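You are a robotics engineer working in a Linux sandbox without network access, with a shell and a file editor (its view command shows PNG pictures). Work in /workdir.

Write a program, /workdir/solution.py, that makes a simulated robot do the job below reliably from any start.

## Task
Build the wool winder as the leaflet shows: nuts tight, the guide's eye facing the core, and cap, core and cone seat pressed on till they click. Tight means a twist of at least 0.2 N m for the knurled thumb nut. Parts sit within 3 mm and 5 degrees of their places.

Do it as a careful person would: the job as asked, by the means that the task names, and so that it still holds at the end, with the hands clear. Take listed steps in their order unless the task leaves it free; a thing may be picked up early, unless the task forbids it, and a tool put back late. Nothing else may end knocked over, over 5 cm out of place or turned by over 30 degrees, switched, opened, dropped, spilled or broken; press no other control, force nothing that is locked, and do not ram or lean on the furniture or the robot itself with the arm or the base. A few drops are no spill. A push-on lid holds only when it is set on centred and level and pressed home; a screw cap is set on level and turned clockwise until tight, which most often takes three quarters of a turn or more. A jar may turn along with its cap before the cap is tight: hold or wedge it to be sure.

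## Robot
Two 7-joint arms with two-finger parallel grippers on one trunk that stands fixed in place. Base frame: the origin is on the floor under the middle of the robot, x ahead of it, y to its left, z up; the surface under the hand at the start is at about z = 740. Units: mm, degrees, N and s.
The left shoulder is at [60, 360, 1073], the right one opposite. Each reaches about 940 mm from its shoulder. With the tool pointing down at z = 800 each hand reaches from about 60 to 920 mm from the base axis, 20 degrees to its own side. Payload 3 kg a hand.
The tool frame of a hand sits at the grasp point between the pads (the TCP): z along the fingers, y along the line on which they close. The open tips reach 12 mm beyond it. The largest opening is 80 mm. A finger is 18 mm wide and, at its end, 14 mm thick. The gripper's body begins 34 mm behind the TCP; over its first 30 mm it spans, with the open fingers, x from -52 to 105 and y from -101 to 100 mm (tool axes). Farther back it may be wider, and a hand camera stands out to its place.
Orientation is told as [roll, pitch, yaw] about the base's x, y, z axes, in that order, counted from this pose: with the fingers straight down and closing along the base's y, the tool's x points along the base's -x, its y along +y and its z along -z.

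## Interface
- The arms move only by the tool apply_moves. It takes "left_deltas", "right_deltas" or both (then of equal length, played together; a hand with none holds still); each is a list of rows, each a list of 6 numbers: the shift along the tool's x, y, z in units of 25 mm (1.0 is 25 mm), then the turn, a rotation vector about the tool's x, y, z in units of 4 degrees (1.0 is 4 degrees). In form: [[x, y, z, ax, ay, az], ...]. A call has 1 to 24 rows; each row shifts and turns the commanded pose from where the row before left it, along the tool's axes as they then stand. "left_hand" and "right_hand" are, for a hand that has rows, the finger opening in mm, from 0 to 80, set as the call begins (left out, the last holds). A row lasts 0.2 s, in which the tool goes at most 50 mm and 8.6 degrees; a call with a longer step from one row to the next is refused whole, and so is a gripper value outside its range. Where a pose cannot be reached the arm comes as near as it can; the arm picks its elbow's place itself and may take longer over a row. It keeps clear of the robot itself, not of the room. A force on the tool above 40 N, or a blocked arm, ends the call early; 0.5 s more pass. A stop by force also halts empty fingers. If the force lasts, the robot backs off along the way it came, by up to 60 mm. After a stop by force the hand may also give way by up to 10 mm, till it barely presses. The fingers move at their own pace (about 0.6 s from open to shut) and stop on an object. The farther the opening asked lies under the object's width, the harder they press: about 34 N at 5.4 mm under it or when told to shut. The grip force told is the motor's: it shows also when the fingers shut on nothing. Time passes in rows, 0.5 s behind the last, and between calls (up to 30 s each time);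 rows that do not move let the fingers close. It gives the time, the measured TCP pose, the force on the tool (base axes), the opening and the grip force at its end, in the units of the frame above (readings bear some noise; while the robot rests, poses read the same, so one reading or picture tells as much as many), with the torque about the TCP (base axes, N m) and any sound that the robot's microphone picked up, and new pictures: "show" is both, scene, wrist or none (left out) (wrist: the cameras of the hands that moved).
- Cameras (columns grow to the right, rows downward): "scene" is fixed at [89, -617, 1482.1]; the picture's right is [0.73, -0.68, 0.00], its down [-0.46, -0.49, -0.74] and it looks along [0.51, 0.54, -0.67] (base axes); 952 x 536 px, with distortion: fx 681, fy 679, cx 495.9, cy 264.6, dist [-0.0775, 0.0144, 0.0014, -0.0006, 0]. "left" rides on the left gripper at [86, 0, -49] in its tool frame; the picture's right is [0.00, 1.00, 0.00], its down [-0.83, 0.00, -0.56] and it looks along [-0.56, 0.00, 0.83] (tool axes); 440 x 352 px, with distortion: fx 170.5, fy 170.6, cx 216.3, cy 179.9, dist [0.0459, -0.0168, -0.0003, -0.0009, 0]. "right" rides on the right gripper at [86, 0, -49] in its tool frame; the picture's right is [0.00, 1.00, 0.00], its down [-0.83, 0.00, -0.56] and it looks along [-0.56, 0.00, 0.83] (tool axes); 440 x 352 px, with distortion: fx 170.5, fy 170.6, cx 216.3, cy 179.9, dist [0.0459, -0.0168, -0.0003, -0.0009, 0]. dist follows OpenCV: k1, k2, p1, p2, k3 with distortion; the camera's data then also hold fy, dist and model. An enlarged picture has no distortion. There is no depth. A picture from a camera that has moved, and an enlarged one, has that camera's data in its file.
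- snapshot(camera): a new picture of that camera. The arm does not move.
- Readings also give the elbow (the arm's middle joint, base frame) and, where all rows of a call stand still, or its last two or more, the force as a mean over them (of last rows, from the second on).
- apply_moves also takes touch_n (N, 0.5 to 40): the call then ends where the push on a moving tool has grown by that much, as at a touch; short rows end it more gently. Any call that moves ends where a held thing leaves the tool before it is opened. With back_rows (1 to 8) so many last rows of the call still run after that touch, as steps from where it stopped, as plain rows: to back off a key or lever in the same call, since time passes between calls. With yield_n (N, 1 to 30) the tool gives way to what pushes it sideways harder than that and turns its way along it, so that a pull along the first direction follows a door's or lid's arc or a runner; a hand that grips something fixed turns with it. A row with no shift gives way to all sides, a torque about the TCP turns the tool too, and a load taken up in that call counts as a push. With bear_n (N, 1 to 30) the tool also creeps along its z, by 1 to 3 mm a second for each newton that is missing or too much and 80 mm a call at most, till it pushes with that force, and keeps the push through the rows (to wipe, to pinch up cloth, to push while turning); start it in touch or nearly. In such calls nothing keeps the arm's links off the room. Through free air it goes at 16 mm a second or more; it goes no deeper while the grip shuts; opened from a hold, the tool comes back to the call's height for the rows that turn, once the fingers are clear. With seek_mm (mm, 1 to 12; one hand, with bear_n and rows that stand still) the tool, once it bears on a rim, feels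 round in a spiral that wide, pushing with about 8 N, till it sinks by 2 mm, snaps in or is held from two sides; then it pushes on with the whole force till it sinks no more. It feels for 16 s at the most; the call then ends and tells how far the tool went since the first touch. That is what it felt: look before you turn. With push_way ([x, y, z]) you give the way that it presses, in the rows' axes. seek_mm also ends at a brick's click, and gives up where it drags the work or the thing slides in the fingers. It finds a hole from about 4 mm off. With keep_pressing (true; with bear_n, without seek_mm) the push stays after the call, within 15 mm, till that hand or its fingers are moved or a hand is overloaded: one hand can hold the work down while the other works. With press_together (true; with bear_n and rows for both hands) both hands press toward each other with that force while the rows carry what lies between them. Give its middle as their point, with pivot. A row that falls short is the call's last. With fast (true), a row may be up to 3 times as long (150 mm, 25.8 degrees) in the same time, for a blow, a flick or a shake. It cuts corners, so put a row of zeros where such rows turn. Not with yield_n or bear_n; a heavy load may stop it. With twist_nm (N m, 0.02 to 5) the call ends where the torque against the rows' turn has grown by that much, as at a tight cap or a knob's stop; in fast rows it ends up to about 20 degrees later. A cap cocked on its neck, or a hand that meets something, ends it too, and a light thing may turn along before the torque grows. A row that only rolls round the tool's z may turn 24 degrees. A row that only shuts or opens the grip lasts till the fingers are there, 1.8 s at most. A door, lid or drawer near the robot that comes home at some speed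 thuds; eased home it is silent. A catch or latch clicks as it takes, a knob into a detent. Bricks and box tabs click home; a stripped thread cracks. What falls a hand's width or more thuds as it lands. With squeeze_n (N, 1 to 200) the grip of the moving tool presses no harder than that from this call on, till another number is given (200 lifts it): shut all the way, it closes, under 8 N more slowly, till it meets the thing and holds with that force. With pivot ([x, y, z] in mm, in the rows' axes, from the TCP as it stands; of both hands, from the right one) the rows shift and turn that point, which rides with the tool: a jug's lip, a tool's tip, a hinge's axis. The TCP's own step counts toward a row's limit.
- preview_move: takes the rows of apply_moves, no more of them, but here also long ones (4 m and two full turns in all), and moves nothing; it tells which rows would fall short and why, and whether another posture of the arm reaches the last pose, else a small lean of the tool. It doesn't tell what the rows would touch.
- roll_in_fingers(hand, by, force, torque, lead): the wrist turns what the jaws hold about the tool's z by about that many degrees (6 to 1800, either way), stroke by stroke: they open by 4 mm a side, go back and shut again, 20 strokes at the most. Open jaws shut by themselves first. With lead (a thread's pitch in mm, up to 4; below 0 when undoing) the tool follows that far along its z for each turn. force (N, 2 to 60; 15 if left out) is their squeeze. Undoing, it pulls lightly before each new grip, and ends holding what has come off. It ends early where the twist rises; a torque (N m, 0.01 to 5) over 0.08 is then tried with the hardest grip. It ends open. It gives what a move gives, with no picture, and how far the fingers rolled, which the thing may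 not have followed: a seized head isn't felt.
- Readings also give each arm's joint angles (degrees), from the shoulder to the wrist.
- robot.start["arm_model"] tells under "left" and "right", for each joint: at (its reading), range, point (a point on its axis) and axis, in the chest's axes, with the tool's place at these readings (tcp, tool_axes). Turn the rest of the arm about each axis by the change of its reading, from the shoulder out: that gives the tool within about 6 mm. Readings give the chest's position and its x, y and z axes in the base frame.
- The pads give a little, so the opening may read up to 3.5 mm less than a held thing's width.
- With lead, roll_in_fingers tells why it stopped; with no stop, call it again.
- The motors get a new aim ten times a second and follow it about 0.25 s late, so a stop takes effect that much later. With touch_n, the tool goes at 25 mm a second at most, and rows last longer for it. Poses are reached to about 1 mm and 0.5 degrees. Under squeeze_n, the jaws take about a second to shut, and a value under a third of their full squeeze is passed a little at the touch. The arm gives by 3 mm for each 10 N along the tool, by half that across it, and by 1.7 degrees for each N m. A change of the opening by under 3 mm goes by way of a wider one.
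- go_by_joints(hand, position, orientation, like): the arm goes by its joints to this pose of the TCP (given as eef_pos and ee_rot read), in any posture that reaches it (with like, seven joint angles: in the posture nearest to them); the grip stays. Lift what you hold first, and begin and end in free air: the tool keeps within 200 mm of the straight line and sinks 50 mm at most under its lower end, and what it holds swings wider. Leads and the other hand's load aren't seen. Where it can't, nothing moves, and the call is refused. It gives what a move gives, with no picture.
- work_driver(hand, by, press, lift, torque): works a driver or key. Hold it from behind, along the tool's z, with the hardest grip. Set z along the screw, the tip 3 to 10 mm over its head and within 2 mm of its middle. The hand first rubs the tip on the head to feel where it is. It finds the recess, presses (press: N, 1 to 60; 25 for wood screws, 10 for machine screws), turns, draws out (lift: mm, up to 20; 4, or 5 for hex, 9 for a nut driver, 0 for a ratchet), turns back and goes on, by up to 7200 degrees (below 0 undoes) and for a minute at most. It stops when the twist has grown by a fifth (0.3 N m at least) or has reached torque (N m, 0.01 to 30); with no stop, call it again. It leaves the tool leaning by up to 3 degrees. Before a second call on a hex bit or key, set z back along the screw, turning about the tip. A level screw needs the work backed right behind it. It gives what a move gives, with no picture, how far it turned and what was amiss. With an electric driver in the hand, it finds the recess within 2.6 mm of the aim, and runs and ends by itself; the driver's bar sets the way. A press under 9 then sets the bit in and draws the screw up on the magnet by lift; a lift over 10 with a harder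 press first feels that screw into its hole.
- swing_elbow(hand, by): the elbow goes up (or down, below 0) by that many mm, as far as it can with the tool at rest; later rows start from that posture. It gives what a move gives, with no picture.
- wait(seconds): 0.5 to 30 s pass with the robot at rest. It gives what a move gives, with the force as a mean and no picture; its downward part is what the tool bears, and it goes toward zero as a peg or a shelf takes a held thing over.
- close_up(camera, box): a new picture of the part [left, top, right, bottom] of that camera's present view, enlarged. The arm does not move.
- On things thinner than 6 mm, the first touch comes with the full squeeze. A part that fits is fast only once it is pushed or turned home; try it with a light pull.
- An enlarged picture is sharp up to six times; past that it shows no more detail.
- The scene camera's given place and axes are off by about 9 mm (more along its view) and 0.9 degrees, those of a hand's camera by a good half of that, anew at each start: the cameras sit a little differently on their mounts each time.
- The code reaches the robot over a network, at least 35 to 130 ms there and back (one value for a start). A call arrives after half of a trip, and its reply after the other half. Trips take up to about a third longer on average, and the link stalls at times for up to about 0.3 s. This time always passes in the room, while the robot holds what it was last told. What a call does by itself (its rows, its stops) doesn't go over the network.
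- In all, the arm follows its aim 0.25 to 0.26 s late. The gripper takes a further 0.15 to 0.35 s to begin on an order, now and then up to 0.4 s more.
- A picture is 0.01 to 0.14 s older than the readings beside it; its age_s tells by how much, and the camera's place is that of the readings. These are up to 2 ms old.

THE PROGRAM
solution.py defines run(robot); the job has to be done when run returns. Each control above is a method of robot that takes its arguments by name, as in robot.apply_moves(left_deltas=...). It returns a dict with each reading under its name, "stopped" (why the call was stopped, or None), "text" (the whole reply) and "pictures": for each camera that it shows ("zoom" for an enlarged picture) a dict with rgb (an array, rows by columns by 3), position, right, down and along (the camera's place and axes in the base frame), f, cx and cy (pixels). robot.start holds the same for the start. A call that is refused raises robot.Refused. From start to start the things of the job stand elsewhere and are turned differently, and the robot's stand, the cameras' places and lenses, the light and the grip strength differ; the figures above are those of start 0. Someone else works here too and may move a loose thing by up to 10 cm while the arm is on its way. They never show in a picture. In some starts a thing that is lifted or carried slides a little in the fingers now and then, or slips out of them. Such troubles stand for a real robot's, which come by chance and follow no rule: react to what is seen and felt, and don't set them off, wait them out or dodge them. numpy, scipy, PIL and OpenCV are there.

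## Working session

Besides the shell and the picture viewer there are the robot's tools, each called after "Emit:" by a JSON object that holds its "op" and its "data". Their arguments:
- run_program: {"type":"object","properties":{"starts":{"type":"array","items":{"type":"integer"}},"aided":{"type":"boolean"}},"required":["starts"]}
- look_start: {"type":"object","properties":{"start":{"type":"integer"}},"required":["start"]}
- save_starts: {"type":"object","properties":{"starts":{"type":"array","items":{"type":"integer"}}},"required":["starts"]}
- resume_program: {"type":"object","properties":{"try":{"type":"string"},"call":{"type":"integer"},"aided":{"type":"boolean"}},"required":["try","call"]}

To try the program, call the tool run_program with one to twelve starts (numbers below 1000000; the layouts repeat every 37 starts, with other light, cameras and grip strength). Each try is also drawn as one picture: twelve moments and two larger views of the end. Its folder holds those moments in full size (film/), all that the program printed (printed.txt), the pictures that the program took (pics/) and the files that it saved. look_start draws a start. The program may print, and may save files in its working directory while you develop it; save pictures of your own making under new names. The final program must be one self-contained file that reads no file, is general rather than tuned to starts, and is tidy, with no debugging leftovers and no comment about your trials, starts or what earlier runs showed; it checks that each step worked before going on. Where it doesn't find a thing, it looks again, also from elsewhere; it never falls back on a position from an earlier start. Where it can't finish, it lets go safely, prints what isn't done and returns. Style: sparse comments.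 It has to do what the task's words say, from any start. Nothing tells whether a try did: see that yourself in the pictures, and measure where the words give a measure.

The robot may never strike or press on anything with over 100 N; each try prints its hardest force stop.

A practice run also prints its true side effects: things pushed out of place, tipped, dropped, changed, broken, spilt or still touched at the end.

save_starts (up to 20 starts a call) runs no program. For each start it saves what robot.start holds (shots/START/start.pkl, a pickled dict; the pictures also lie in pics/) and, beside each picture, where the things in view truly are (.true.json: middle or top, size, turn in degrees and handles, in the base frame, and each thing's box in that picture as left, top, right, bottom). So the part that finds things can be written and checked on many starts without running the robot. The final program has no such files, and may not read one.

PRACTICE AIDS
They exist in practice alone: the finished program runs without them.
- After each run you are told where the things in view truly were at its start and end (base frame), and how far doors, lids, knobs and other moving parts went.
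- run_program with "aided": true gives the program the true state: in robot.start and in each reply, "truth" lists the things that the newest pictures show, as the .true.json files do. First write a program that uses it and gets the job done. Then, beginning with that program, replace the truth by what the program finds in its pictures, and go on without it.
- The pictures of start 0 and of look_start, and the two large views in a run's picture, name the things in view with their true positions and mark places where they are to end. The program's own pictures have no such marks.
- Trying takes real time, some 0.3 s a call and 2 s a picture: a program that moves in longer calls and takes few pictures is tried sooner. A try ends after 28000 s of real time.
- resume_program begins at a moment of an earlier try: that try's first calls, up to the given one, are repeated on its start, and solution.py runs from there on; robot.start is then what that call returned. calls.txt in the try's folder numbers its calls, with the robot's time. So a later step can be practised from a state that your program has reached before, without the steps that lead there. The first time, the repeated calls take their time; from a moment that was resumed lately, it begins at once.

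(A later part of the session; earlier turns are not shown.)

```bash
cd /workdir/dev; sed -n 420,790p m_job.py
```

```text
        tool = pose @ arm.grip.inv
        arm.go(tool, mm=20)
        for _ in range(2):
            if norm((arm.pose.p - tool.p)[:2]) > 0.45 or norm(turn_of(tool.R.T @ arm.pose.R)) > 0.5:
                arm.rebase()
                arm.go(tool)

    def lower(self, arm, height, force=7.0, step=4.0):
        """Lowers the load's middle to a height or till it touches; gives how much is left."""
        arm.go(arm.aim.raised(height - arm.load.centre[2]), mm=step, touch_n=force)
        return arm.load.centre[2] - height

    def let_go(self, arm, back=42.0):
        arm.load = None
        arm.pause(opening=arm.held_width + SLACK)
        above = arm.pose.raised(12 * (lean_of(arm.pose.R) < 35))
        arm.go([above, backed(above, back - above.inv(arm.pose.p)[2])], mm=16)

    def set_down(self, arm, goal=None):
        thing = arm.load
        goal = goal or Planner(self.world, thing).place(arm, self.free_spots(thing)) or thing.taken_from
        self.world.travel(arm, goal.raised(15) @ arm.grip.inv)
        self.feel_load(arm, arm.look(thing.corners))
        self.bring(arm, goal.raised(10))
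        left = self.lower(arm, goal(thing.kind.middle)[2] - 4, 4.0)
        note('set down', thing.kind.name, left - 4, thing.centre)
        self.let_go(arm)
        thing.pose = goal.shifted((thing.centre - goal(thing.kind.middle)) * [1, 1, 0])

    def meet(self, arm, seconds, opening, apart=0.0):
        """Brings the hands face to face over the table; seconds are the other one's choices in this one's frame."""
        world, other, terrain, options = self.world, self.world.other(arm), self.world.terrain(), []
        for second in seconds:
            cloud = thinned(np.r_[hand_cloud(arm.width), arm.grip(arm.load.kind.cloud), second(hand_cloud(80))], 11)
            facing = swing(unit(UP - second.axis), [0, -arm.sign, 0])
            for x, y, spin in itertools.product((430, 500, 570), (-100, 0, 100), range(0, 360, 30)):
                tool = Pose([x, y, TABLE], turn([0, spin, 0]) @ facing)
                wrists = [hand.wrist(pose.p, pose.R) for hand, pose in ((arm, tool), (other, tool @ second))]
                tool = tool.raised(20 - terrain.gap(np.vstack([tool(cloud), *wrists]), True))
                tools = (tool, backed(tool @ second, apart))
                cost = sum(20 * hand.strain(pose.p, pose.R) + 12 * hand.effort(pose) + lean_of(pose.R)
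                           for hand, pose in zip((arm, other), tools))
                options.append((cost + tool.p[2], tools))
        for cost, (tool, second) in sorted(options, key=by_first)[:40]:
            if np.isfinite(cost) and arm.would_reach(tool) and other.would_reach(backed(second, 60), second):
                note('meeting', tool.p, tool.axis, tool.R[:, 0], second.p, second.axis, second.R[:, 0])
                world.travel(other, backed(second, 60 * bool(apart)), opening, alone=False)
                return world.travel(arm, tool, alone=False)
        raise Trouble('the hands cannot meet')

    def hand_over(self, giver, move):
        """Turns a thing over by passing it to the other hand."""
        thing, taker = giver.load, move.arm
        self.meet(giver, [giver.grip @ move.grip.inv], move.width + SLACK, 40)
        self.feel_load(giver, giver.look(thing.corners))
        taker.rebase()
        taker.go(backed(thing.pose @ move.grip.inv, 28), mm=14)
        self.close_on(thing, move)
        self.let_go(giver, 90)

    # fitting

    def aim(self, arm, seat, goal, check=True):
        """Looks past the load at its seat and the parts there, and gives the pose in which it will fit."""
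        world, thing, kind = self.world, arm.load, seat.kind
        tool = goal.raised(seat.entry + 11 - seat.height - seat.drop) @ arm.grip.inv
        way, spare = (world.base.pose.R[:, 1], 50) if kind is COVER else (unit(tool.R[:, 0] * [1, 1, 0]), 16)
        aside = tool.shifted(-way * (((goal(kind.corners) - goal.p) @ way).max() + spare))
        usable = np.isfinite(arm.strain(aside.p, aside.R)) and world.terrain().gap(
            aside(np.r_[hand_cloud(arm.width), arm.grip(kind.cloud)])) > 4
        world.travel(arm, aside if usable else tool)
        beneath = [other for other in self.seats if other.thing and not self.locked(other) and seat.covers(other)
                   and (kind is COVER or other.at == seat.at)]
        top = self.spot(seat).raised(seat.entry - seat.height).p
        view = arm.look(np.r_[thing.corners, [top, top - 25 * UP] + [other.thing.centre for other in beneath]], 14)
        self.feel_load(arm, view)
        shift = np.zeros(3)
        if usable:
            world.shade([view], Thing(CAP, Pose(top)), [world.base])
            shift = refine([view], BASE, arm.base, (0.7, 0.7, 0.01, 0.001, 0.001, 0.001)).p - arm.base.p
        note('  base shift', usable, shift)
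        if kind in KEYED:
            self.verify(view, self.seated(KEYED[kind][0]))
        doubtful = [other for other in beneath if check and (self.verify(view, other.thing) or 1) < DOUBTFUL]
        if doubtful:
            self.inspect(doubtful)
            return self.aim(arm, seat, goal, False)
        return self.nearest(seat, thing.pose).shifted(shift + arm.base.p - world.base.pose.p)

    def nearest(self, seat, pose):
        goal = min((goal for goal, _ in self.goals(seat)), key=lambda goal: norm(turn_of(goal.R.T @ pose.R)))
        free = seat.kind.round and seat.kind not in KEYED
        return Pose(goal.p, swing(pose.axis, goal.axis) @ pose.R) if free else goal

    def verify(self, view, thing):
        """How well a picture shows a thing on its seat; None if it cannot tell."""
        kind = thing.kind
        view.blockers = []
        whole = len(Edges(view, kind.shape, thing.pose).points)
        self.world.shade([view], thing)
        if len(Edges(view, kind.shape, thing.pose).points) < max(20, 0.3 * whole):
            return None
        span = TOOTH[kind] - 1 if kind is WHITE_GEAR else kind.period if kind.round else 18  # its hexagon is too faint
        start = snap(view, kind, spins(kind, thing.pose, 1.5, span), 1.5)
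        pose = refine([view], kind, start, (0.7, 0.7, 0.7, 0.2, 0.2, 3))
        fit = support([view], kind, pose) / kind.clarity
        note('  verify', kind.name, fit, pose.p - thing.pose.p, 'turn', wrap(pose.yaw - thing.pose.yaw))
        if fit > LIKELY:
            thing.pose = Pose(thing.pose.p, rot_z(pose.yaw - thing.pose.yaw) @ thing.pose.R)
        return fit

    def insert(self, arm, seat, goal):
        thing, kind = arm.load, seat.kind
        middle = goal(kind.middle)[2]
        self.bring(arm, goal.raised(seat.entry + 5 - seat.height - seat.drop))
        depth = {'screw': 7.0, 'press': 6.0}.get(seat.finish, 2.0)
        step = KEYED[kind][1] if kind in KEYED else 0
        wiggles = iter(step * np.array([1, -2, 3, -4, 5]) / 6)
        for _ in range(9):
            left = self.lower(arm, middle - 1.5 * (not seat.drop)) - 1.5 * (not seat.drop)
            note('  lowered', left, 'force', arm.force, 'off', (thing.pose.p - goal.p)[:2])
            if left < depth:
                return
            arm.seek()
            before, left = left, thing.centre[2] - middle
            note('  sought', left, 'force', arm.force, 'off', (thing.pose.p - goal.p)[:2], arm.text.split('\n')[0][:150])
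            if norm((thing.centre - goal(kind.middle))[:2]) > 5.8:
                break
            if left < depth:
                return
            if left > before - 1.5:
                angle = next(wiggles, None) if step and left < 14 else None
                if angle is None:
                    break
                arm.go([arm.pose.raised(3), goal.raised(left + 3).turned(UP * (wrap(thing.pose.yaw - goal.yaw) + angle))
                        @ arm.grip.inv])
        arm.go(arm.pose.raised(seat.entry + 12 - seat.height - left), mm=10)
        raise Trouble(f'the {kind.name} did not go on')

    def plug(self, arm, seat, goal):
        """Feels for the guide's socket with light touches, since a push would slide its eye in the fingers."""
        thing, depth = arm.load, seat.entry - seat.height
        for offset in PROBES:
            self.bring(arm, goal.raised(depth + 6).shifted(arm.aim.R[:, :2] @ offset))
            left = self.lower(arm, goal(GUIDE.middle)[2] - 1.5, 4.0, 1.1) - 1.5
            note('  plug', offset, left, 'force', arm.force, 'off', (thing.pose.p - goal.p)[:2])
            if left < 5 and norm((thing.pose.p - goal.p)[:2]) < 6:
                return
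            on_rim = abs(left - depth) < 5
            arm.grip = arm.pose.inv @ thing.pose.raised((depth - left) * on_rim)
            arm.go(arm.aim.raised(max(depth - left, 0) + 6), mm=10)
            self.feel_load(arm, arm.look(thing.corners), on_rim)
        raise Trouble('the yarn guide did not go in')

    def fit(self, seat):
        thing = self.loose(seat.kind)
        move = self.take(thing, seat)
        if move is None:
            return
        arm, goal = move.arm, move.goal
        if move.then:
            self.hand_over(arm, move.then)
            arm = move.then.arm
            goal = Planner(self.world, thing).place(arm, self.goals(seat)) if seat.kind is GUIDE else None
        if not goal or not (move.seat or move.then):
            return self.set_down(arm, goal)
        if seat.kind is PLATTER:
            self.read_socket(arm)
            goal = self.nearest(seat, goal @ move.grip.inv @ arm.grip)
        goal = self.aim(arm, seat, goal)
        clicks = arm.clicks
        (self.plug if seat.kind is GUIDE else self.insert)(arm, seat, goal)
        for _ in range(3 * (seat.kind is COVER)):  # one end may hang on its stud's shoulder
            arm.seek()
            note('  settled', thing.centre[2] - goal(COVER.middle)[2], arm.text.split('\n')[0][:150])
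            if thing.centre[2] - goal(COVER.middle)[2] < 1:
                break
        above = thing.centre[2] - goal(seat.kind.middle)[2] if seat.finish else -seat.drop
        turned = wrap(thing.pose.yaw - goal.yaw) * seat.kind.round
        self.let_go(arm)
        thing.pose, thing.seat, seat.thing = goal.raised(above).turned(UP * turned), seat, thing
        seat.done = seat.finish is None or seat.finish == 'press' and arm.clicks > clicks
        if (self.verify(arm.look(thing.corners), thing) or 0) < SURE:
            self.inspect([seat])

    def inspect(self, seats):
        """Looks, from several sides if need be, whether the parts on these seats are there."""
        views = []
        for thing in [seat.thing for seat in seats if seat.thing]:
            fits, own = [self.verify(view, thing) for view in views if view.scale(thing.centre) > 2.5], []
            while max(fits := list(filter(None, fits)), default=0) < SURE and len(own) < (3 if fits else 1):
                own.append(self.world.visit(thing.centre, 160, 60, seen_from=own, pitches=(20, 35, 0), thing=thing))
                fits.append(self.verify(own[-1], thing))
            views += own
            if fits and max(fits) < SURE and np.mean(fits) < LIKELY:
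                self.forget(thing)
                raise Trouble(f'the {thing.kind.name} is not on its seat')

    def read_socket(self, arm):
        """Shows the platter's underside to the other hand, to learn how its hexagon is turned."""
        other, thing, upright = self.world.other(arm), arm.load, arm.aim
        turns = [arm.grip.R @ rot_z(a) @ turn([0, 16, 0]) for a in range(0, 360, 90)]
        self.meet(arm, [Pose(arm.grip.p - R @ (170 * LENS.axis + LENS.p), R) for R in turns], 80)
        view = other.look(thing.corners, 6)
        pose = refine([view], PLATTER, snap(view, PLATTER, [thing.pose], 8.0, view.pose.R.T[:2]), (2, 2, 2, 3, 3, 3))
        turns = spins(SOCKET_RIM, pose, 1.0)
        fits = [support([view], SOCKET_RIM, snap(view, SOCKET_RIM, [p], 1.0, view.pose.R.T[:2])) for p in turns]
        pose = refine([view], SOCKET_RIM, turns[int(np.argmax(fits))], (1, 1, 1, 2, 2, 2))
        note('socket', support([view], PLATTER, pose), max(fits), np.median(fits), pose.p - thing.pose.p)
        arm.grip = arm.grip @ Pose(R=rot_z((thing.pose.inv @ pose).yaw))
        self.world.park(other)
        self.world.travel(arm, Pose(arm.aim.p, upright.R))

    def press(self, seat):
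        """Presses a part home with the shut fingertips."""
        world, thing = self.world, seat.thing
        home = self.spot(seat).p
        arm, tool = self.fingertips(world.terrain(thing), [home + UP * thing.kind.height], 4)
        world.travel(arm, tool.raised(thing.pose.p[2] - home[2] + 8))
        arm.pause(opening=0)
        clicks = arm.clicks
        for force in (30, 38):
            arm.go(tool.raised(-14), mm=1.5, touch_n=force)
            above = arm.pose.p[2] - tool.p[2]
            note('  pressed', above, arm.force, [x for x in arm.text.split('\n') if 'heard' in x])
            arm.go(tool.raised(30), mm=20)
            if above < -3:
                self.forget(thing)
                raise Trouble(f'the {thing.kind.name} is not on its seat')
            if arm.clicks > clicks:
                break
        if arm.clicks <= clicks and above > 2:
            raise Trouble(f'the {thing.kind.name} did not click')
        thing.pose, seat.done = Pose(home, thing.pose.R), True

    def sweep(self, seat):
        """The arm that can turn farthest on a nut in one stroke, and the turns between which it can."""
        terrain, options, yaws = self.world.terrain(), [], np.arange(-180, 180, 4)
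        tools = [pointing_down(self.spot(seat).p + UP * NUT_GRIP, yaw) for yaw in yaws]
        clear = np.array([terrain.gap(np.r_[tool.shifted((5, 5, 0))(HAND_CLOUD), tool.shifted((-5, 5, 0))(HAND_CLOUD),
                                            tool.shifted((0, -7, 0))(HAND_CLOUD)]) > 4 for tool in tools])
        for arm in self.world.arms:
            free = clear & (arm.strain(*stacked(tools)) < 2.2)
            for ok, run in itertools.groupby((arm.sign * arm.posture(*stacked(tools))[1]).argsort(), free.__getitem__):
                run = list(run)
                if ok:
                    options.append((4 * len(run) - 4 - 12 * arm.effort(tools[run[-1]]), arm, yaws[run[-1]], 4 * len(run) - 4))
        return max(options, key=by_first)[1:]

    def screw(self, seat):
        """Runs a nut down in long strokes with a light grip, and tries it with the hardest where it gets stiff."""
        thing, (arm, yaw, span) = seat.thing, self.sweep(seat)
        note('screw', arm.side, yaw, span, thing.pose.p - self.spot(seat).p)
        width, home, strokes = NUT.holds[0].width, self.spot(seat), int(3400 / span)

        def turn_back():
            turned = wrap(yaw - arm.pose.yaw + 10) + 170
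            thing.pose = thing.pose.raised(-min(turned / 360, thing.pose.p[2] - home.p[2]))
            note('  stroke', turned, 'z', arm.pose.p[2] - TABLE - NUT_GRIP, 'w', arm.width, arm.force, arm.torque, arm.stopped)
            arm.pause(opening=width + 7, squeeze_n=200)
            arm.roll(-turned)
            arm.go(pointing_down(thing.pose.p + UP * NUT_GRIP, yaw))

        self.world.travel(arm, pointing_down(thing.pose.p + UP * (NUT_GRIP + 25), yaw), width + SLACK)
        arm.go(arm.aim.raised(-25), mm=5, touch_n=10)
        for stroke in range(strokes):
            arm.pause(opening=0, squeeze_n=12)
            arm.go(arm.aim.raised(-span / 360))
            running = arm.roll(span, twist_nm=0.1)
            turn_back()
            for torque in TIGHT * (not running or stroke == strokes - 1):
                if arm.tighten(min(span, 100), torque):
                    arm.go(backed(arm.pose, 42), mm=20)
                    thing.pose, seat.done = home, True
                    return
                turn_back()
        raise Trouble('the nut is not tight yet')

    def recover(self, trouble):
        """Frees the hands after a step that went wrong."""
        for arm in self.world.arms:
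            arm.rebase()
            if arm.load and isinstance(trouble, Slipped):
                thing, arm.load = arm.load, None
                self.forget(thing)
            if not arm.load and self.world.terrain().gap(arm.pose(hand_cloud(arm.width)), True) < 20:
                arm.go(backed(arm.pose, 45), mm=15)
        if isinstance(trouble, Blocked):
            for arm in self.world.arms:
                high = arm.pose.raised(max(TABLE + 270 - arm.pose.p[2], 0))
                arm.go([high, high.shifted((min(640 - high.p[0], 0), 0, 0))], mm=30)
                arm.unwind()

    def step(self):
        """Does the next thing that the job needs; tells whether there was any."""
        world = self.world
        clicks, self.clicks = self.clicks, sum(arm.clicks for arm in world.arms)
        for seat in self.seats:
            seat.done &= seat.finish != 'press' or self.clicks >= clicks  # a pop: one of them has come loose
        holding = [arm for arm in world.arms if arm.load]
        seat = next((seat for seat in self.seats if not seat.done), None)
        wound = [arm for arm in world.arms if arm.wound and norm(arm.pose.p - arm.park.p) > 40]
        if not world.surveyed:
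            world.survey(self.tries)
        elif holding:
            self.set_down(holding[0])
        elif wound:
            world.park(wound[0])
        elif self.lost and world.lacks(self.lost.kind):
            thing, self.lost = self.lost, None
            world.search(thing.kind, near=thing.centre)
        elif seat is None:
            self.inspect([seat for seat in self.seats if not self.locked(seat)])
            for arm in world.arms:
                world.park(arm)
            return False
        elif seat.thing:
            getattr(self, seat.finish)(seat)
        elif above := [other for other in self.seats if other.thing and other.covers(seat)]:
            self.put_aside(above[-1].thing)
        else:
            self.fit(seat)
        return True

    def locked(self, seat):
        return any((other.finish == 'screw' and other.thing or other.finish and other.done)
                   and (other is seat or other.covers(seat)) for other in self.seats)

    def build(self):
        trouble, record = None, 0
        while self.tries < PATIENCE:
            try:
                if trouble:
                    self.recover(trouble)
                trouble = None
                if not self.step():
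                    return
            except self.failures as error:
                trouble = error
                note('TROUBLE', repr(trouble), [(a.side, a.pose.p, a.stopped) for a in self.world.arms])
            done = sum(seat.done for seat in self.seats)
            self.tries, record = (0, done) if done > record else (self.tries + 1, record)
        self.give_up(trouble)

    def give_up(self, trouble):
        with contextlib.suppress(*self.failures):
            self.recover(trouble)
        for arm in self.world.arms:
            with contextlib.suppress(*self.failures):
                if arm.load:
                    self.set_down(arm)
            with contextlib.suppress(*self.failures):
                if arm.load:
                    self.lower(arm, TABLE, 4.0)
                    self.let_go(arm)
                self.world.park(arm)
        left = [seat.kind.name for seat in self.seats if not seat.done]
        print(f'Stopped: {trouble or "too many steps"}. Not done:', ', '.join(left) or 'the last check')


def run(robot):
    Job(robot).build()
```

```bash
cd /workdir/dev; cat m_arm.py; cat m_models.py
```

```text
# ---------------------------------------------------------------- the arms

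LENS = Pose([86, 0, -49], np.array([[0, 1, 0], [-0.829, 0, -0.559], [-0.559, 0, 0.829]]).T)
STRETCH = 711.0
ROLLS = (-197.0, 107.0)


class Trouble(Exception):
    """A step did not work; it may be tried again."""


class Slipped(Trouble):
    pass


class Blocked(Trouble):
    pass


def note(*words):
    pass


@functools.lru_cache(None)
def fingers(opening):
    shape, h = Shape(), opening / 2
    for side in (1, -1):
        tip = rectangle(-9, 9, side * h, side * (h + 14.5))
        knuckle = rectangle(-10.5, 10.5, side * (h + 9), side * (h + 27.5))
        shape.solid(tip, -8, 12).solid(knuckle, -34, -22)
        shape.pieces.append(np.r_[at_height(knuckle, -22), at_height(tip, -8)])
    return shape


PALM = (Shape().solid(rectangle(-23, 23, -101, 101), -70, -34).solid(rectangle(-32, 32, -101, 101), -100, -55)
        .solid(rectangle(-56, -23, -17, 17), -90, -50).solid(rectangle(68, 116, -23, 23), -97, -44)
        .solid(rectangle(23, 68, -20, 20), -100, -62))
WRIST = (Shape().solid(polygon(52, 12), -170, -100).solid(rectangle(-35, 35, -95, 95), -165, -100)
         .solid(polygon(75, 12), -280, -170))
HAND_CLOUD = np.r_[PALM.cloud(8), WRIST.cloud(25)]
HAND_CLOUD = HAND_CLOUD[np.maximum(PALM.distance(HAND_CLOUD), -HAND_CLOUD[:, 2] - 101) > -1]
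# balls that fill the wrist's bend and the forearm's end: outward from the tool's axis, aside, toward the elbow
BEND = np.array([(88, 10, 0), (88, -35, 0), (88, -80, 0), (78, 35, 0), (60, -100, 0), (105, -45, 0), (88, -20, 70)])
UNDERSIDE = np.r_[at_height(polygon(16, 4), -52), at_height(polygon(40, 9), -35)]
FINGER_CLOUD = np.r_[fingers(0).cloud(4.5), fingers(0).corners]
FINGER_CLOUD = FINGER_CLOUD[np.abs(FINGER_CLOUD[:, 1]) > 3]


def hand_cloud(opening):
    return np.r_[FINGER_CLOUD + np.sign(FINGER_CLOUD) * [0, opening / 2, 0], HAND_CLOUD]


def pointing_down(p, yaw=0.0, pitch=0.0):
    return Pose(p, rot_z(yaw) @ turn([0, pitch, 0]) @ TOOL_DOWN)


def backed(tool, by):
    return tool.shifted(-tool.axis * by)


def stacked(poses):
    return np.array([pose.p for pose in poses]), np.array([pose.R for pose in poses])


class Arm:
    def __init__(self, robot, side):
        self.robot, self.side, self.sign = robot, side, 1 if side == 'left' else -1
        self.shoulder = np.array([60.0, 360.0 * self.sign, 1073.0])
        self.park = pointing_down([430, 480 * self.sign, 1030])
        self.camera, self.optics = Camera(), robot.start['pictures'][side]
        self.load = self.grip = self.base = None
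        self.clicks = 0
        self.read(robot.start)
        self.aim, self.held_width = self.pose, 0.0

    def read(self, reply):
        def reading(name):
            return reply[f'{self.side}_{name}']

        R = Rotation.from_euler('xyz', reading('ee_rot'), degrees=True).as_matrix() @ TOOL_DOWN
        self.pose, self.joints = Pose(reading('eef_pos'), R), list(reading('joint angles'))
        self.force, self.torque = np.array(reading('contact_force')), np.array(reading('wrist_torque'))
        self.width, self.text, self.stopped = reading('gripper_width'), reply['text'], reply['stopped']
        heard = str(reply.get('heard'))
        self.clicks += heard.count('snap') - heard.count('pop')
        if self.load:
            self.load.pose = self.pose @ self.grip

    def posture(self, p, R):
        """How far the arm is stretched and its last joint is turned with the tool at these poses."""
        z = R[..., 2]
        back = self.shoulder - (p - 207 * z)
        along = (back * z).sum(-1)
        stretch = np.hypot(np.linalg.norm(back - along[..., None] * z, axis=-1) - 88, along)
        back = back + 150 * UP
        roll = self.sign * np.degrees(np.arctan2((back * R[..., 1]).sum(-1), (back * R[..., 0]).sum(-1)))
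        return stretch, wrap(roll + 45) - 45

    def wrist(self, p, R):
        """Points under the wrist's bend, with the tool at these poses."""
        z = R[..., 2]
        back = unit(self.shoulder + 150 * UP - (p - 207 * z))
        aside = unit(np.cross(z, back))
        centres = BEND @ np.stack([np.cross(aside, z), aside, back], -2) + (p - 207 * z)[..., None, :]
        return (centres[..., None, :] + UNDERSIDE).reshape(*p.shape[:-1], -1, 3)

    def strain(self, p, R, give=0.0):
        """Zero for easy poses, more near the arm's limits, infinite beyond them."""
        stretch, roll = self.posture(p, R)
        room = np.minimum(roll - ROLLS[0], ROLLS[1] - roll) - 20 * np.hypot(R[..., 0, 2], R[..., 1, 2])
        cost = np.maximum(stretch - 685, 0) / 12 + np.maximum(30 - room, 0) / 15
        return np.where((stretch < STRETCH) & (stretch > 230) & (room > -give), cost, np.inf)

    def effort(self, goal):
        """Roughly the seconds that it takes to get to a pose."""
        rolls = self.posture(*stacked([self.aim, goal]))[1]
        return max(norm(goal.p - self.aim.p) / 240, abs(rolls[1] - rolls[0]) / 42) / 3

    def glide(self, a, b):
        """Poses from a to b, rolling the way that the last joint allows."""
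        lean = turn_of(swing(a.axis, b.axis))
        spin = Pose(R=(turn(lean) @ a.R).T @ b.R).yaw
        options = []
        for angle in (spin, spin - np.copysign(360, spin)):
            count = int(max(norm(b.p - a.p) / 8, np.hypot(angle, norm(lean)) / 2.5)) + 2
            poses = [Pose(a.p + t * (b.p - a.p), turn(t * lean) @ a.R @ rot_z(t * angle))
                     for t in np.linspace(0, 1, count)]
            options.append((np.abs(np.diff(self.posture(*stacked(poses))[1])).max() > 90, abs(angle), poses))
        return min(options, key=lambda option: option[:2])[2]

    def rows(self, path, mm, degrees):
        """Rows along a path, none longer than given; a pose given twice is a stop at a corner."""
        rows, last, spent = [], self.aim, 0.0

        def step_to(pose):
            nonlocal last, spent
            rows.append(np.r_[last.inv(pose.p) / 25, turn_of(last.R.T @ pose.R) / 4].tolist())
            last, spent = pose, 0.0

        for a, b in zip([self.aim] + path, path):
            vector = turn_of(a.R.T @ b.R)
            length, done = max(norm(b.p - a.p) / mm, norm(vector) / degrees), 0.0
            while spent + length - done > 1:
                done += 1 - spent
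                step_to(Pose(a.p + (b.p - a.p) * done / length, a.R @ turn(vector * done / length)))
            spent += length - done
            if a is b and spent:
                step_to(b)
                step_to(b)
        step_to(path[-1])
        return rows

    def play(self, rows, opening=None, **options):
        """Plays rows; tells whether they ran to their end."""
        if opening is not None:
            options[f'{self.side}_hand'] = float(np.clip(opening, 0, 80))
        for i in range(0, len(rows), 24):
            self.read(self.robot.apply_moves(**{f'{self.side}_deltas': rows[i:i + 24]}, **options))
            for row in np.array(rows[i:i + 24]):
                self.aim = self.aim @ Pose(row[:3] * 25, turn(row[3:] * 4))
            cut_short = bool(self.stopped) or 'out of reach' in self.text
            if 'on the row' in self.text:
                self.aim = Pose(self.pose.p, self.aim.R if not np.any(np.array(rows)[:, 3:]) else self.pose.R)
            elif cut_short or 'bear_n' in options or 'yield_n' in options:
                self.aim = self.pose
            if self.load and self.width < max(self.held_width - 5, 2):
                raise Slipped(f'the {self.load.kind.name} left the fingers')
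            if cut_short:
                return False
        return True

    def go(self, path, opening=None, mm=48.0, degrees=8.3, **options):
        path = path if isinstance(path, list) else [path]
        return self.play(self.rows(path, mm, degrees), opening, **options)

    def pause(self, rows=1, opening=None, **options):
        return self.play([[0.0] * 6] * rows, opening, **options)

    def roll(self, angle, step=24.0, **options):
        count = int(abs(angle) / step) + 1
        return self.play([[0.0] * 5 + [float(angle) / count / 4]] * count, **options)

    @property
    def downward(self):
        down = self.aim.R.T @ -UP
        return {'push_way': down.tolist()} if down[2] < 0.999 else {}

    def seek(self):
        self.pause(2, bear_n=8, seek_mm=4, **self.downward)

    def tighten(self, angle, torque):
        """Turns a nut by an angle at most, with the hardest grip; tells whether the twist rose to this torque."""
        self.read(self.robot.roll_in_fingers(hand=self.side, by=int(angle), force=60, torque=torque, lead=1.0))
        note('  tighten', torque, [x for x in self.text.split('\n') if x.startswith(('fingers', 'stopped', 'heard'))])
        self.rebase()
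        return 'torque asked' in (self.stopped or '')

    def rebase(self):
        """Counts the next move from where the tool is, so that it makes up for the error so far."""
        self.aim = self.pose

    @property
    def wound(self):
        return abs(self.joints[0]) > 110 or max(abs(self.joints[2]), abs(self.joints[4])) > 70

    def unwind(self):
        """Goes by the joints to the parking place, with the elbow straight up."""
        like = [18.0 * self.sign, -25.0, 0.0, 148.0, 0.0, 57.0, 18.0 * self.sign]
        self.read(self.robot.go_by_joints(hand=self.side, position=self.park.p.tolist(), orientation=[0.0] * 3, like=like))
        self.rebase()

    def would_reach(self, *goals):
        path = [pose for a, b in zip((self.aim,) + goals, goals) for pose in self.glide(a, b)]
        stops = [self.aim] + path[len(path) % 20 or 1::len(path) // 20 + 1] + path[-1:]
        rows = [np.r_[a.inv(b.p) / 25, turn_of(a.R.T @ b.R) / 4].tolist() for a, b in zip(stops, stops[1:])]
        return 'would fall short' not in self.robot.preview_move(**{f'{self.side}_deltas': rows})['text']

    def picture(self, box):
        reply = self.robot.close_up(camera=self.side, box=[int(x) for x in box])
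        return View(reply['pictures']['zoom'], self.camera, (fingers(round(self.width)), self.pose))

    def look(self, points, margin=8.0):
        """An enlarged picture that holds these points."""
        q = (self.pose @ LENS @ Pose(self.camera.mount[:3], turn(self.camera.mount[3:6]))).inv(points)
        depth = np.maximum(q[:, 2:], 20)
        flat = q[:, :2] / depth
        r2 = np.minimum((flat ** 2).sum(1, keepdims=True), 2)
        f, (k1, k2) = self.optics['f'], self.optics['dist'][:2]
        pixels = f * flat * (1 + k1 * r2 + k2 * r2 ** 2) + [self.optics['cx'], self.optics['cy']]
        size = np.array(self.optics['rgb'].shape[1::-1])
        low, high = (np.clip(x, 0, size) for x in (pixels.min(0), pixels.max(0)))
        extent = size * np.clip(((high - low + 2 * f * margin / depth.mean()) / size).max(), 1 / 5.5, 1)
        corner = np.clip((low + high - extent) / 2, 0, size - extent)
        return self.picture(np.r_[corner, corner + extent])


# ---------------------------------------------------------------- the winder's parts

TABLE = 740.0
PLATE = 12.0
STUD_1, AXLE_A, AXLE_B, AXLE_C, STUD_2 = (-55, 0), (0, 0), (60.7, 0), (97.3, 0), (151.2, 0)
PEG, TENSION_STUD, SOCKET = (231.6, 0), (186.3, -65.3), (97.3, -70.3)
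BASE_OUTLINE = rectangle(-84.1, 265.8, -94.8, 44.3)
COVER_OUTLINE = rectangle(-70.3, 166.4, -26.1, 26.1)
LABEL = rectangle(-58.9, 45.6, -84.5, -62.1)

# where the fingers can close: a line from z0 to z1, the width there and the ways to close
Hold = namedtuple('Hold', 'z0 z1 width at turns', defaults=((0, 0), tuple(range(0, 360, 15))))


class Kind:
    def __init__(self, name, shape, colours='', holds=(), count=1, period=0, tone=(0, 9), flips=False,
                 clarity=1.0, step=3.5, patch=None):
        self.name, self.shape, self.holds, self.count = name, shape, holds, count
        self.colours, self.trim = (names.split() for names in colours.partition('+')[::2])
        self.period, self.tone, self.flips, self.clarity = period, tone, flips, clarity
        self.round, self.patch = period < 180, patch or shape
        self.corners, self.cloud = shape.corners, shape.cloud(step)
        self.middle = (self.corners.min(0) + self.corners.max(0)) / 2
        self.radius = np.linalg.norm(self.corners - self.middle, axis=1).max()
        self.height = self.corners[:, 2].max()
        sides = np.sort(np.ptp(self.corners, axis=0))
        self.areas = 0.6 * sides[0] * sides[1], sides[1] * sides[2]

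    def resting(self, R, level=TABLE):
        return Pose([0, 0, level - (self.corners @ R[2]).min()], R)

    def mass(self):
        weights = [ConvexHull(piece).volume for piece in self.shape.pieces]
        return np.average([piece.mean(0) for piece in self.shape.pieces], 0, weights)

    def rests(self):
        """The ways in which it can lie on a flat surface, the usual one first."""
        hull, mass = ConvexHull(self.corners), self.mass
        ups = []
        for face, corners in zip(hull.equations, self.corners[hull.simplices]):
            foot = mass - face[:3] * (face[:3] @ mass + face[3])
            share = np.linalg.lstsq(np.r_[corners.T, [[1, 1, 1]]], np.r_[foot, 1], rcond=None)[0]
            up = np.array([np.hypot(*face[:2]), 0, -face[2]]) if self.round else -face[:3]
            if share.min() > -0.12 and all(angle_between(up, other) > 9 for other in ups):
                ups.append(up)
        return [swing(up, UP) for up in sorted(ups, key=lambda up: -up[2]) if not (self.flips and up[2] < -0.5)]


def tube(radius, height, bore):
    return Shape().drum(radius, 0, height).ring(bore, height, n=24)


def gear(teeth, tip, hub, hexagon):
    shape = Shape().solid(polygon(tip - 2, 24), 0, 10)
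    for k in range(teeth):
        Q = rot_z(360 * k / teeth)
        for side in (1, -1):
            shape.line(Q @ [tip - 3.2, side * 1.58, 10], Q @ [tip - 0.3, side * 0.83, 10], 2)
        shape.line(Q @ [tip, -0.83, 10], Q @ [tip, 0.83, 10], 1)
    if hexagon:
        return shape.drum(hub, 10, 32).prism(polygon(9.35, 6, phase=30), 32, 44).ring(4.05, 44, n=24)
    return shape.drum(hub, 10, 22).ring(4.05, 22, n=24)


def spring_shape():
    shape = tube(6.55, 17.6, 4.7)
    for k in range(5):
        shape.ring(6.55, 1.6 + 3.2 * k, n=18)
    return shape


def cover_shape():
    shape = Shape().prism(COVER_OUTLINE, 0, 6, 30)
    for at, r in ((STUD_1, 3.47), (AXLE_A, 11.57), (AXLE_B, 4.44), (AXLE_C, 11.57), (STUD_2, 3.47)):
        shape.ring(r, 6, at, 24)
    return shape


def crank_shape():
    knob = (44.3, 0)
    shape = tube(14.42, 23.9, 4.3).prism(rectangle(12, 51.6, -7.5, 7.5), 17.5, 23.2, 12)
    shape.cone(5.6, 23.2, 10, 32, knob, 3).cone(10, 32, 10, 56.1, knob)
    return shape.cone(10, 56.1, 8, 57.5, knob, 2).ring(8, 57.5, knob, 24)


def guide_shape():
    shape = Shape().prism(rectangle(-7.45, 7.45, -7.45, 7.45), 18.7, 47.3, 12).cone(2.4, 47.3, 2.4, 90, n=24)
    return shape.prism(rectangle(-4.9, 4.9, -4.9, 4.9), 0, 18.7, 10).hoop(10.85, 5.4, 103.5)


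def fittings_shape():
    shape = Shape().outline(LABEL, PLATE - 0.3, 20).solid(LABEL, PLATE - 1, PLATE - 0.6)
    for at, r, top in ((STUD_1, 3, 59.1), (AXLE_A, 4, 79.7), (AXLE_B, 4, 45.6), (AXLE_C, 4, 55.6),
                       (STUD_2, 3, 59.1), (PEG, 5, 25.2), (TENSION_STUD, 3, 75.1)):
        shape.cone(r, PLATE, r, top - 0.4, at, 12).ring(r - 1.15, top, at, 14)
    for at in (AXLE_A, AXLE_B, AXLE_C):
        shape.ring(6.85, 13.6, at, 20).solid(polygon(6.85, 10, at), PLATE, 13.4)
    shape.drum(10.9, PLATE, 23.7, TENSION_STUD).prism(rectangle(-11, 11, -11, 11) + SOCKET, PLATE, 29.6)
    shape.outline(rectangle(-5.35, 5.35, -5.35, 5.35) + SOCKET, 29.6)
    return shape.solid(rectangle(-108, -84, -39, -11), 0, 8).solid(rectangle(266, 290, -39, -11), 0, 8)


def rack_shape():
    shape = Shape().prism(rectangle(-30.1, 30.1, -20.3, 147), 0, 7, 20).prism(rectangle(-11, 11, -11, 11), 7, 25)
    shape.drum(2.4, 7, 20, (0, 39), 12).drum(3.65, 7, 28, (0, 80.5), 12)
    return shape.prism(rectangle(-14, 14, 121, 130.5), 7, 24)


def stand_shape():
    shape = Shape().solid(rectangle(-28, 132, -5, 5), 0, 14)
    return shape.solid(rectangle(-34.5, -21.5, -35, 35), 0, 14).solid(rectangle(125.5, 138.5, -35, 35), 0, 14)


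def leaflet_shape():
    shape = Shape()
    shape.pieces.append(np.r_[at_height(rectangle(-212, 212, -2, 200), 0),
                              at_height(rectangle(-212, 212, 130, 200), 275)])
    return shape


BLACK, GREY, WHITE = (0, 0.62), (0.35, 1.6), (0.7, 9)
WHITE_GEAR = Kind('white gear', gear(36, 37.85, 11, True), 'plain', [Hold(11, 32, 22)], period=60, tone=WHITE)
YELLOW_GEAR = Kind('yellow gear', gear(24, 25.8, 9, False), 'yellow', [Hold(11, 22, 18), Hold(0, 10, 51)],
                   period=15)
ORANGE_GEAR = Kind('orange gear', gear(12, 13.8, 11, True), 'red wood', [Hold(11, 32, 22), Hold(0, 10, 27)], period=60)
SPACER = Kind('spacer', tube(8, 25, 3.45), 'plain', [Hold(0, 25, 16)], 2, tone=BLACK, flips=True)
COVER = Kind('gear cover', cover_shape(), 'plain', [Hold(0, 6, 52.2, (u, 0), (0, 180)) for u in (48, 36, 60, 24, 76)],
             period=360, tone=WHITE, flips=True, step=5)
NUT = Kind('thumb nut', Shape().cone(7.6, 0, 7.6, 5.2, n=3).ring(7.6, 0).ring(3.1, 0, n=24).drum(13.35, 5.2, 16.2)
           .ring(3.3, 16.2, n=24), 'plain', [Hold(5.2, 16.2, 26.5)], 3, tone=GREY)
CRANK = Kind('crank', crank_shape(), 'red + plain', [Hold(0, 24, 29), Hold(32, 56, 20, (44.3, 0))], period=360)
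PLATTER = Kind('platter', Shape().drum(14.25, 0, 12.5).drum(26.9, 12.5, 20.85).drum(11.45, 20.85, 38.6)
               .cone(11.45, 38.6, 9.25, 41.3, n=2).ring(9.25, 41.3), 'plain',
               [Hold(22, 38.6, 23), Hold(0, 12, 28.5), Hold(12.5, 20.85, 54)], tone=BLACK)
CAP = Kind('axle cap', Shape().drum(8.95, 0, 13).cone(8.95, 13, 5, 16, n=3).ring(5, 16, n=24).ring(8.95, 8.8)
           .ring(4, 0, n=24), 'plain', [Hold(0, 13, 18)], tone=BLACK)
CORE = Kind('core', Shape().drum(26, 0, 7.9).drum(16.9, 7.9, 20.1).cone(16.9, 20.1, 14.45, 80.4, n=20)
            .ring(14.45, 80.4).cone(14.45, 80.4, 12, 82, n=1), 'teal',
            [Hold(55, 80, 30), Hold(9, 40, 33.5), Hold(0, 7.9, 52)])
DISC = Kind('tension disc', Shape().solid(polygon(6, 12), 0, 9.05).drum(14, 1.2, 7.85).ring(3.55, 9.1, n=24),
            'plain', [Hold(1.2, 7.85, 28)], 2, tone=WHITE, flips=True)
SPRING = Kind('tension spring', spring_shape(), 'plain', [Hold(0, 17.6, 13)], tone=GREY, flips=True,
              clarity=0.7)
CONE = Kind('cone seat', Shape().drum(25, 0, 15.2).cone(25, 15.2, 23, 26.4, n=5).cone(23, 26.4, 14.45, 35.75, n=5)
            .ring(14.45, 35.75), 'plain', [Hold(0, 18, 50)], tone=GREY, clarity=0.8)
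GUIDE = Kind('yarn guide', guide_shape(), 'green + plain',
             [Hold(91, 116, 5.4, (0, 0), (0, 180)), Hold(19, 47, 15, (0, 0), (0, 90, 180, 270))], period=180,
             patch=Shape().solid(rectangle(-7.45, 7.45, -7.45, 7.45), 18.7, 47.3))
SOCKET_RIM = Kind('socket', Shape().outline(polygon(9.75, 6, phase=30), 0, 14).solid(polygon(14, 6), 1, 2), period=60)
FITTINGS = fittings_shape()
BASE = Kind('base', fittings_shape().outline(BASE_OUTLINE, PLATE - 0.8, 60).solid(BASE_OUTLINE, 0, PLATE - 0.6),
            'blue', period=360, step=4)
RACK = Kind('rack', rack_shape(), 'wood', period=360, step=5)
STAND = Kind('stand', stand_shape(), 'wood', period=360, step=5)
LEAFLET = Kind('leaflet', leaflet_shape(), 'plain blue teal green red yellow wood', period=360, step=5)
WALL = Kind('wall', Shape().solid(rectangle(-950, 950, 200, 215), 699, 700), step=5)
PARTS = (WHITE_GEAR, YELLOW_GEAR, ORANGE_GEAR, SPACER, COVER, NUT, CRANK, PLATTER, CAP, CORE, DISC, SPRING, CONE,
         GUIDE)
ROUND_PLAIN = (SPACER, NUT, PLATTER, CAP, DISC, SPRING, CONE)


def alikes(kind):
    return next((group for group in ((NUT, DISC), (SPACER, CAP, SPRING)) if kind in group), (kind,))


class Seat:
    """A part's place on the base: its height there, and the height at which it first meets the work."""

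    def __init__(self, kind, at, height, entry, finish=None, drop=0.0):
        self.kind, self.at, self.height, self.entry, self.finish, self.drop = kind, at, height, entry, finish, drop
        self.thing, self.done = None, False

    def covers(self, other):
        under_cover = other.at[1] == 0 and other.at != PEG
        return self.height > other.height and (self.at == other.at or other.height <= 37 <= self.height
                                               and under_cover and self.at[1] == 0)


def leaflet_steps():
    return [Seat(WHITE_GEAR, AXLE_A, 14, 79.7), Seat(YELLOW_GEAR, AXLE_B, 14, 45.6), Seat(ORANGE_GEAR, AXLE_C, 14, 55.6),
            Seat(SPACER, STUD_1, 12, 59.1), Seat(SPACER, STUD_2, 12, 59.1), Seat(COVER, AXLE_A, 37, 79.7),
            Seat(NUT, STUD_1, 43, 59.1, 'screw'), Seat(NUT, STUD_2, 43, 59.1, 'screw'),
            Seat(CRANK, AXLE_A, 46, 79.7), Seat(PLATTER, AXLE_C, 46, 58),
            Seat(CAP, AXLE_A, 70.5, 79.7, 'press'), Seat(CORE, AXLE_C, 67, 87.3, 'press'),
            Seat(DISC, TENSION_STUD, 24, 75.1, drop=6.5), Seat(DISC, TENSION_STUD, 33, 75.1),
            Seat(SPRING, TENSION_STUD, 42, 75.1), Seat(NUT, TENSION_STUD, 59.6, 75.1, 'screw'),
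            Seat(CONE, PEG, 12, 25.2, 'press'), Seat(GUIDE, SOCKET, 12, 29.6)]


# the gear whose turn decides how a part must be turned, and the part's step: a tooth or a side of the hexagon
KEYED = {YELLOW_GEAR: (WHITE_GEAR, 15), ORANGE_GEAR: (YELLOW_GEAR, 30), CRANK: (WHITE_GEAR, 60),
         PLATTER: (ORANGE_GEAR, 60)}
TOOTH = {WHITE_GEAR: 10, YELLOW_GEAR: 15, ORANGE_GEAR: 30}
```

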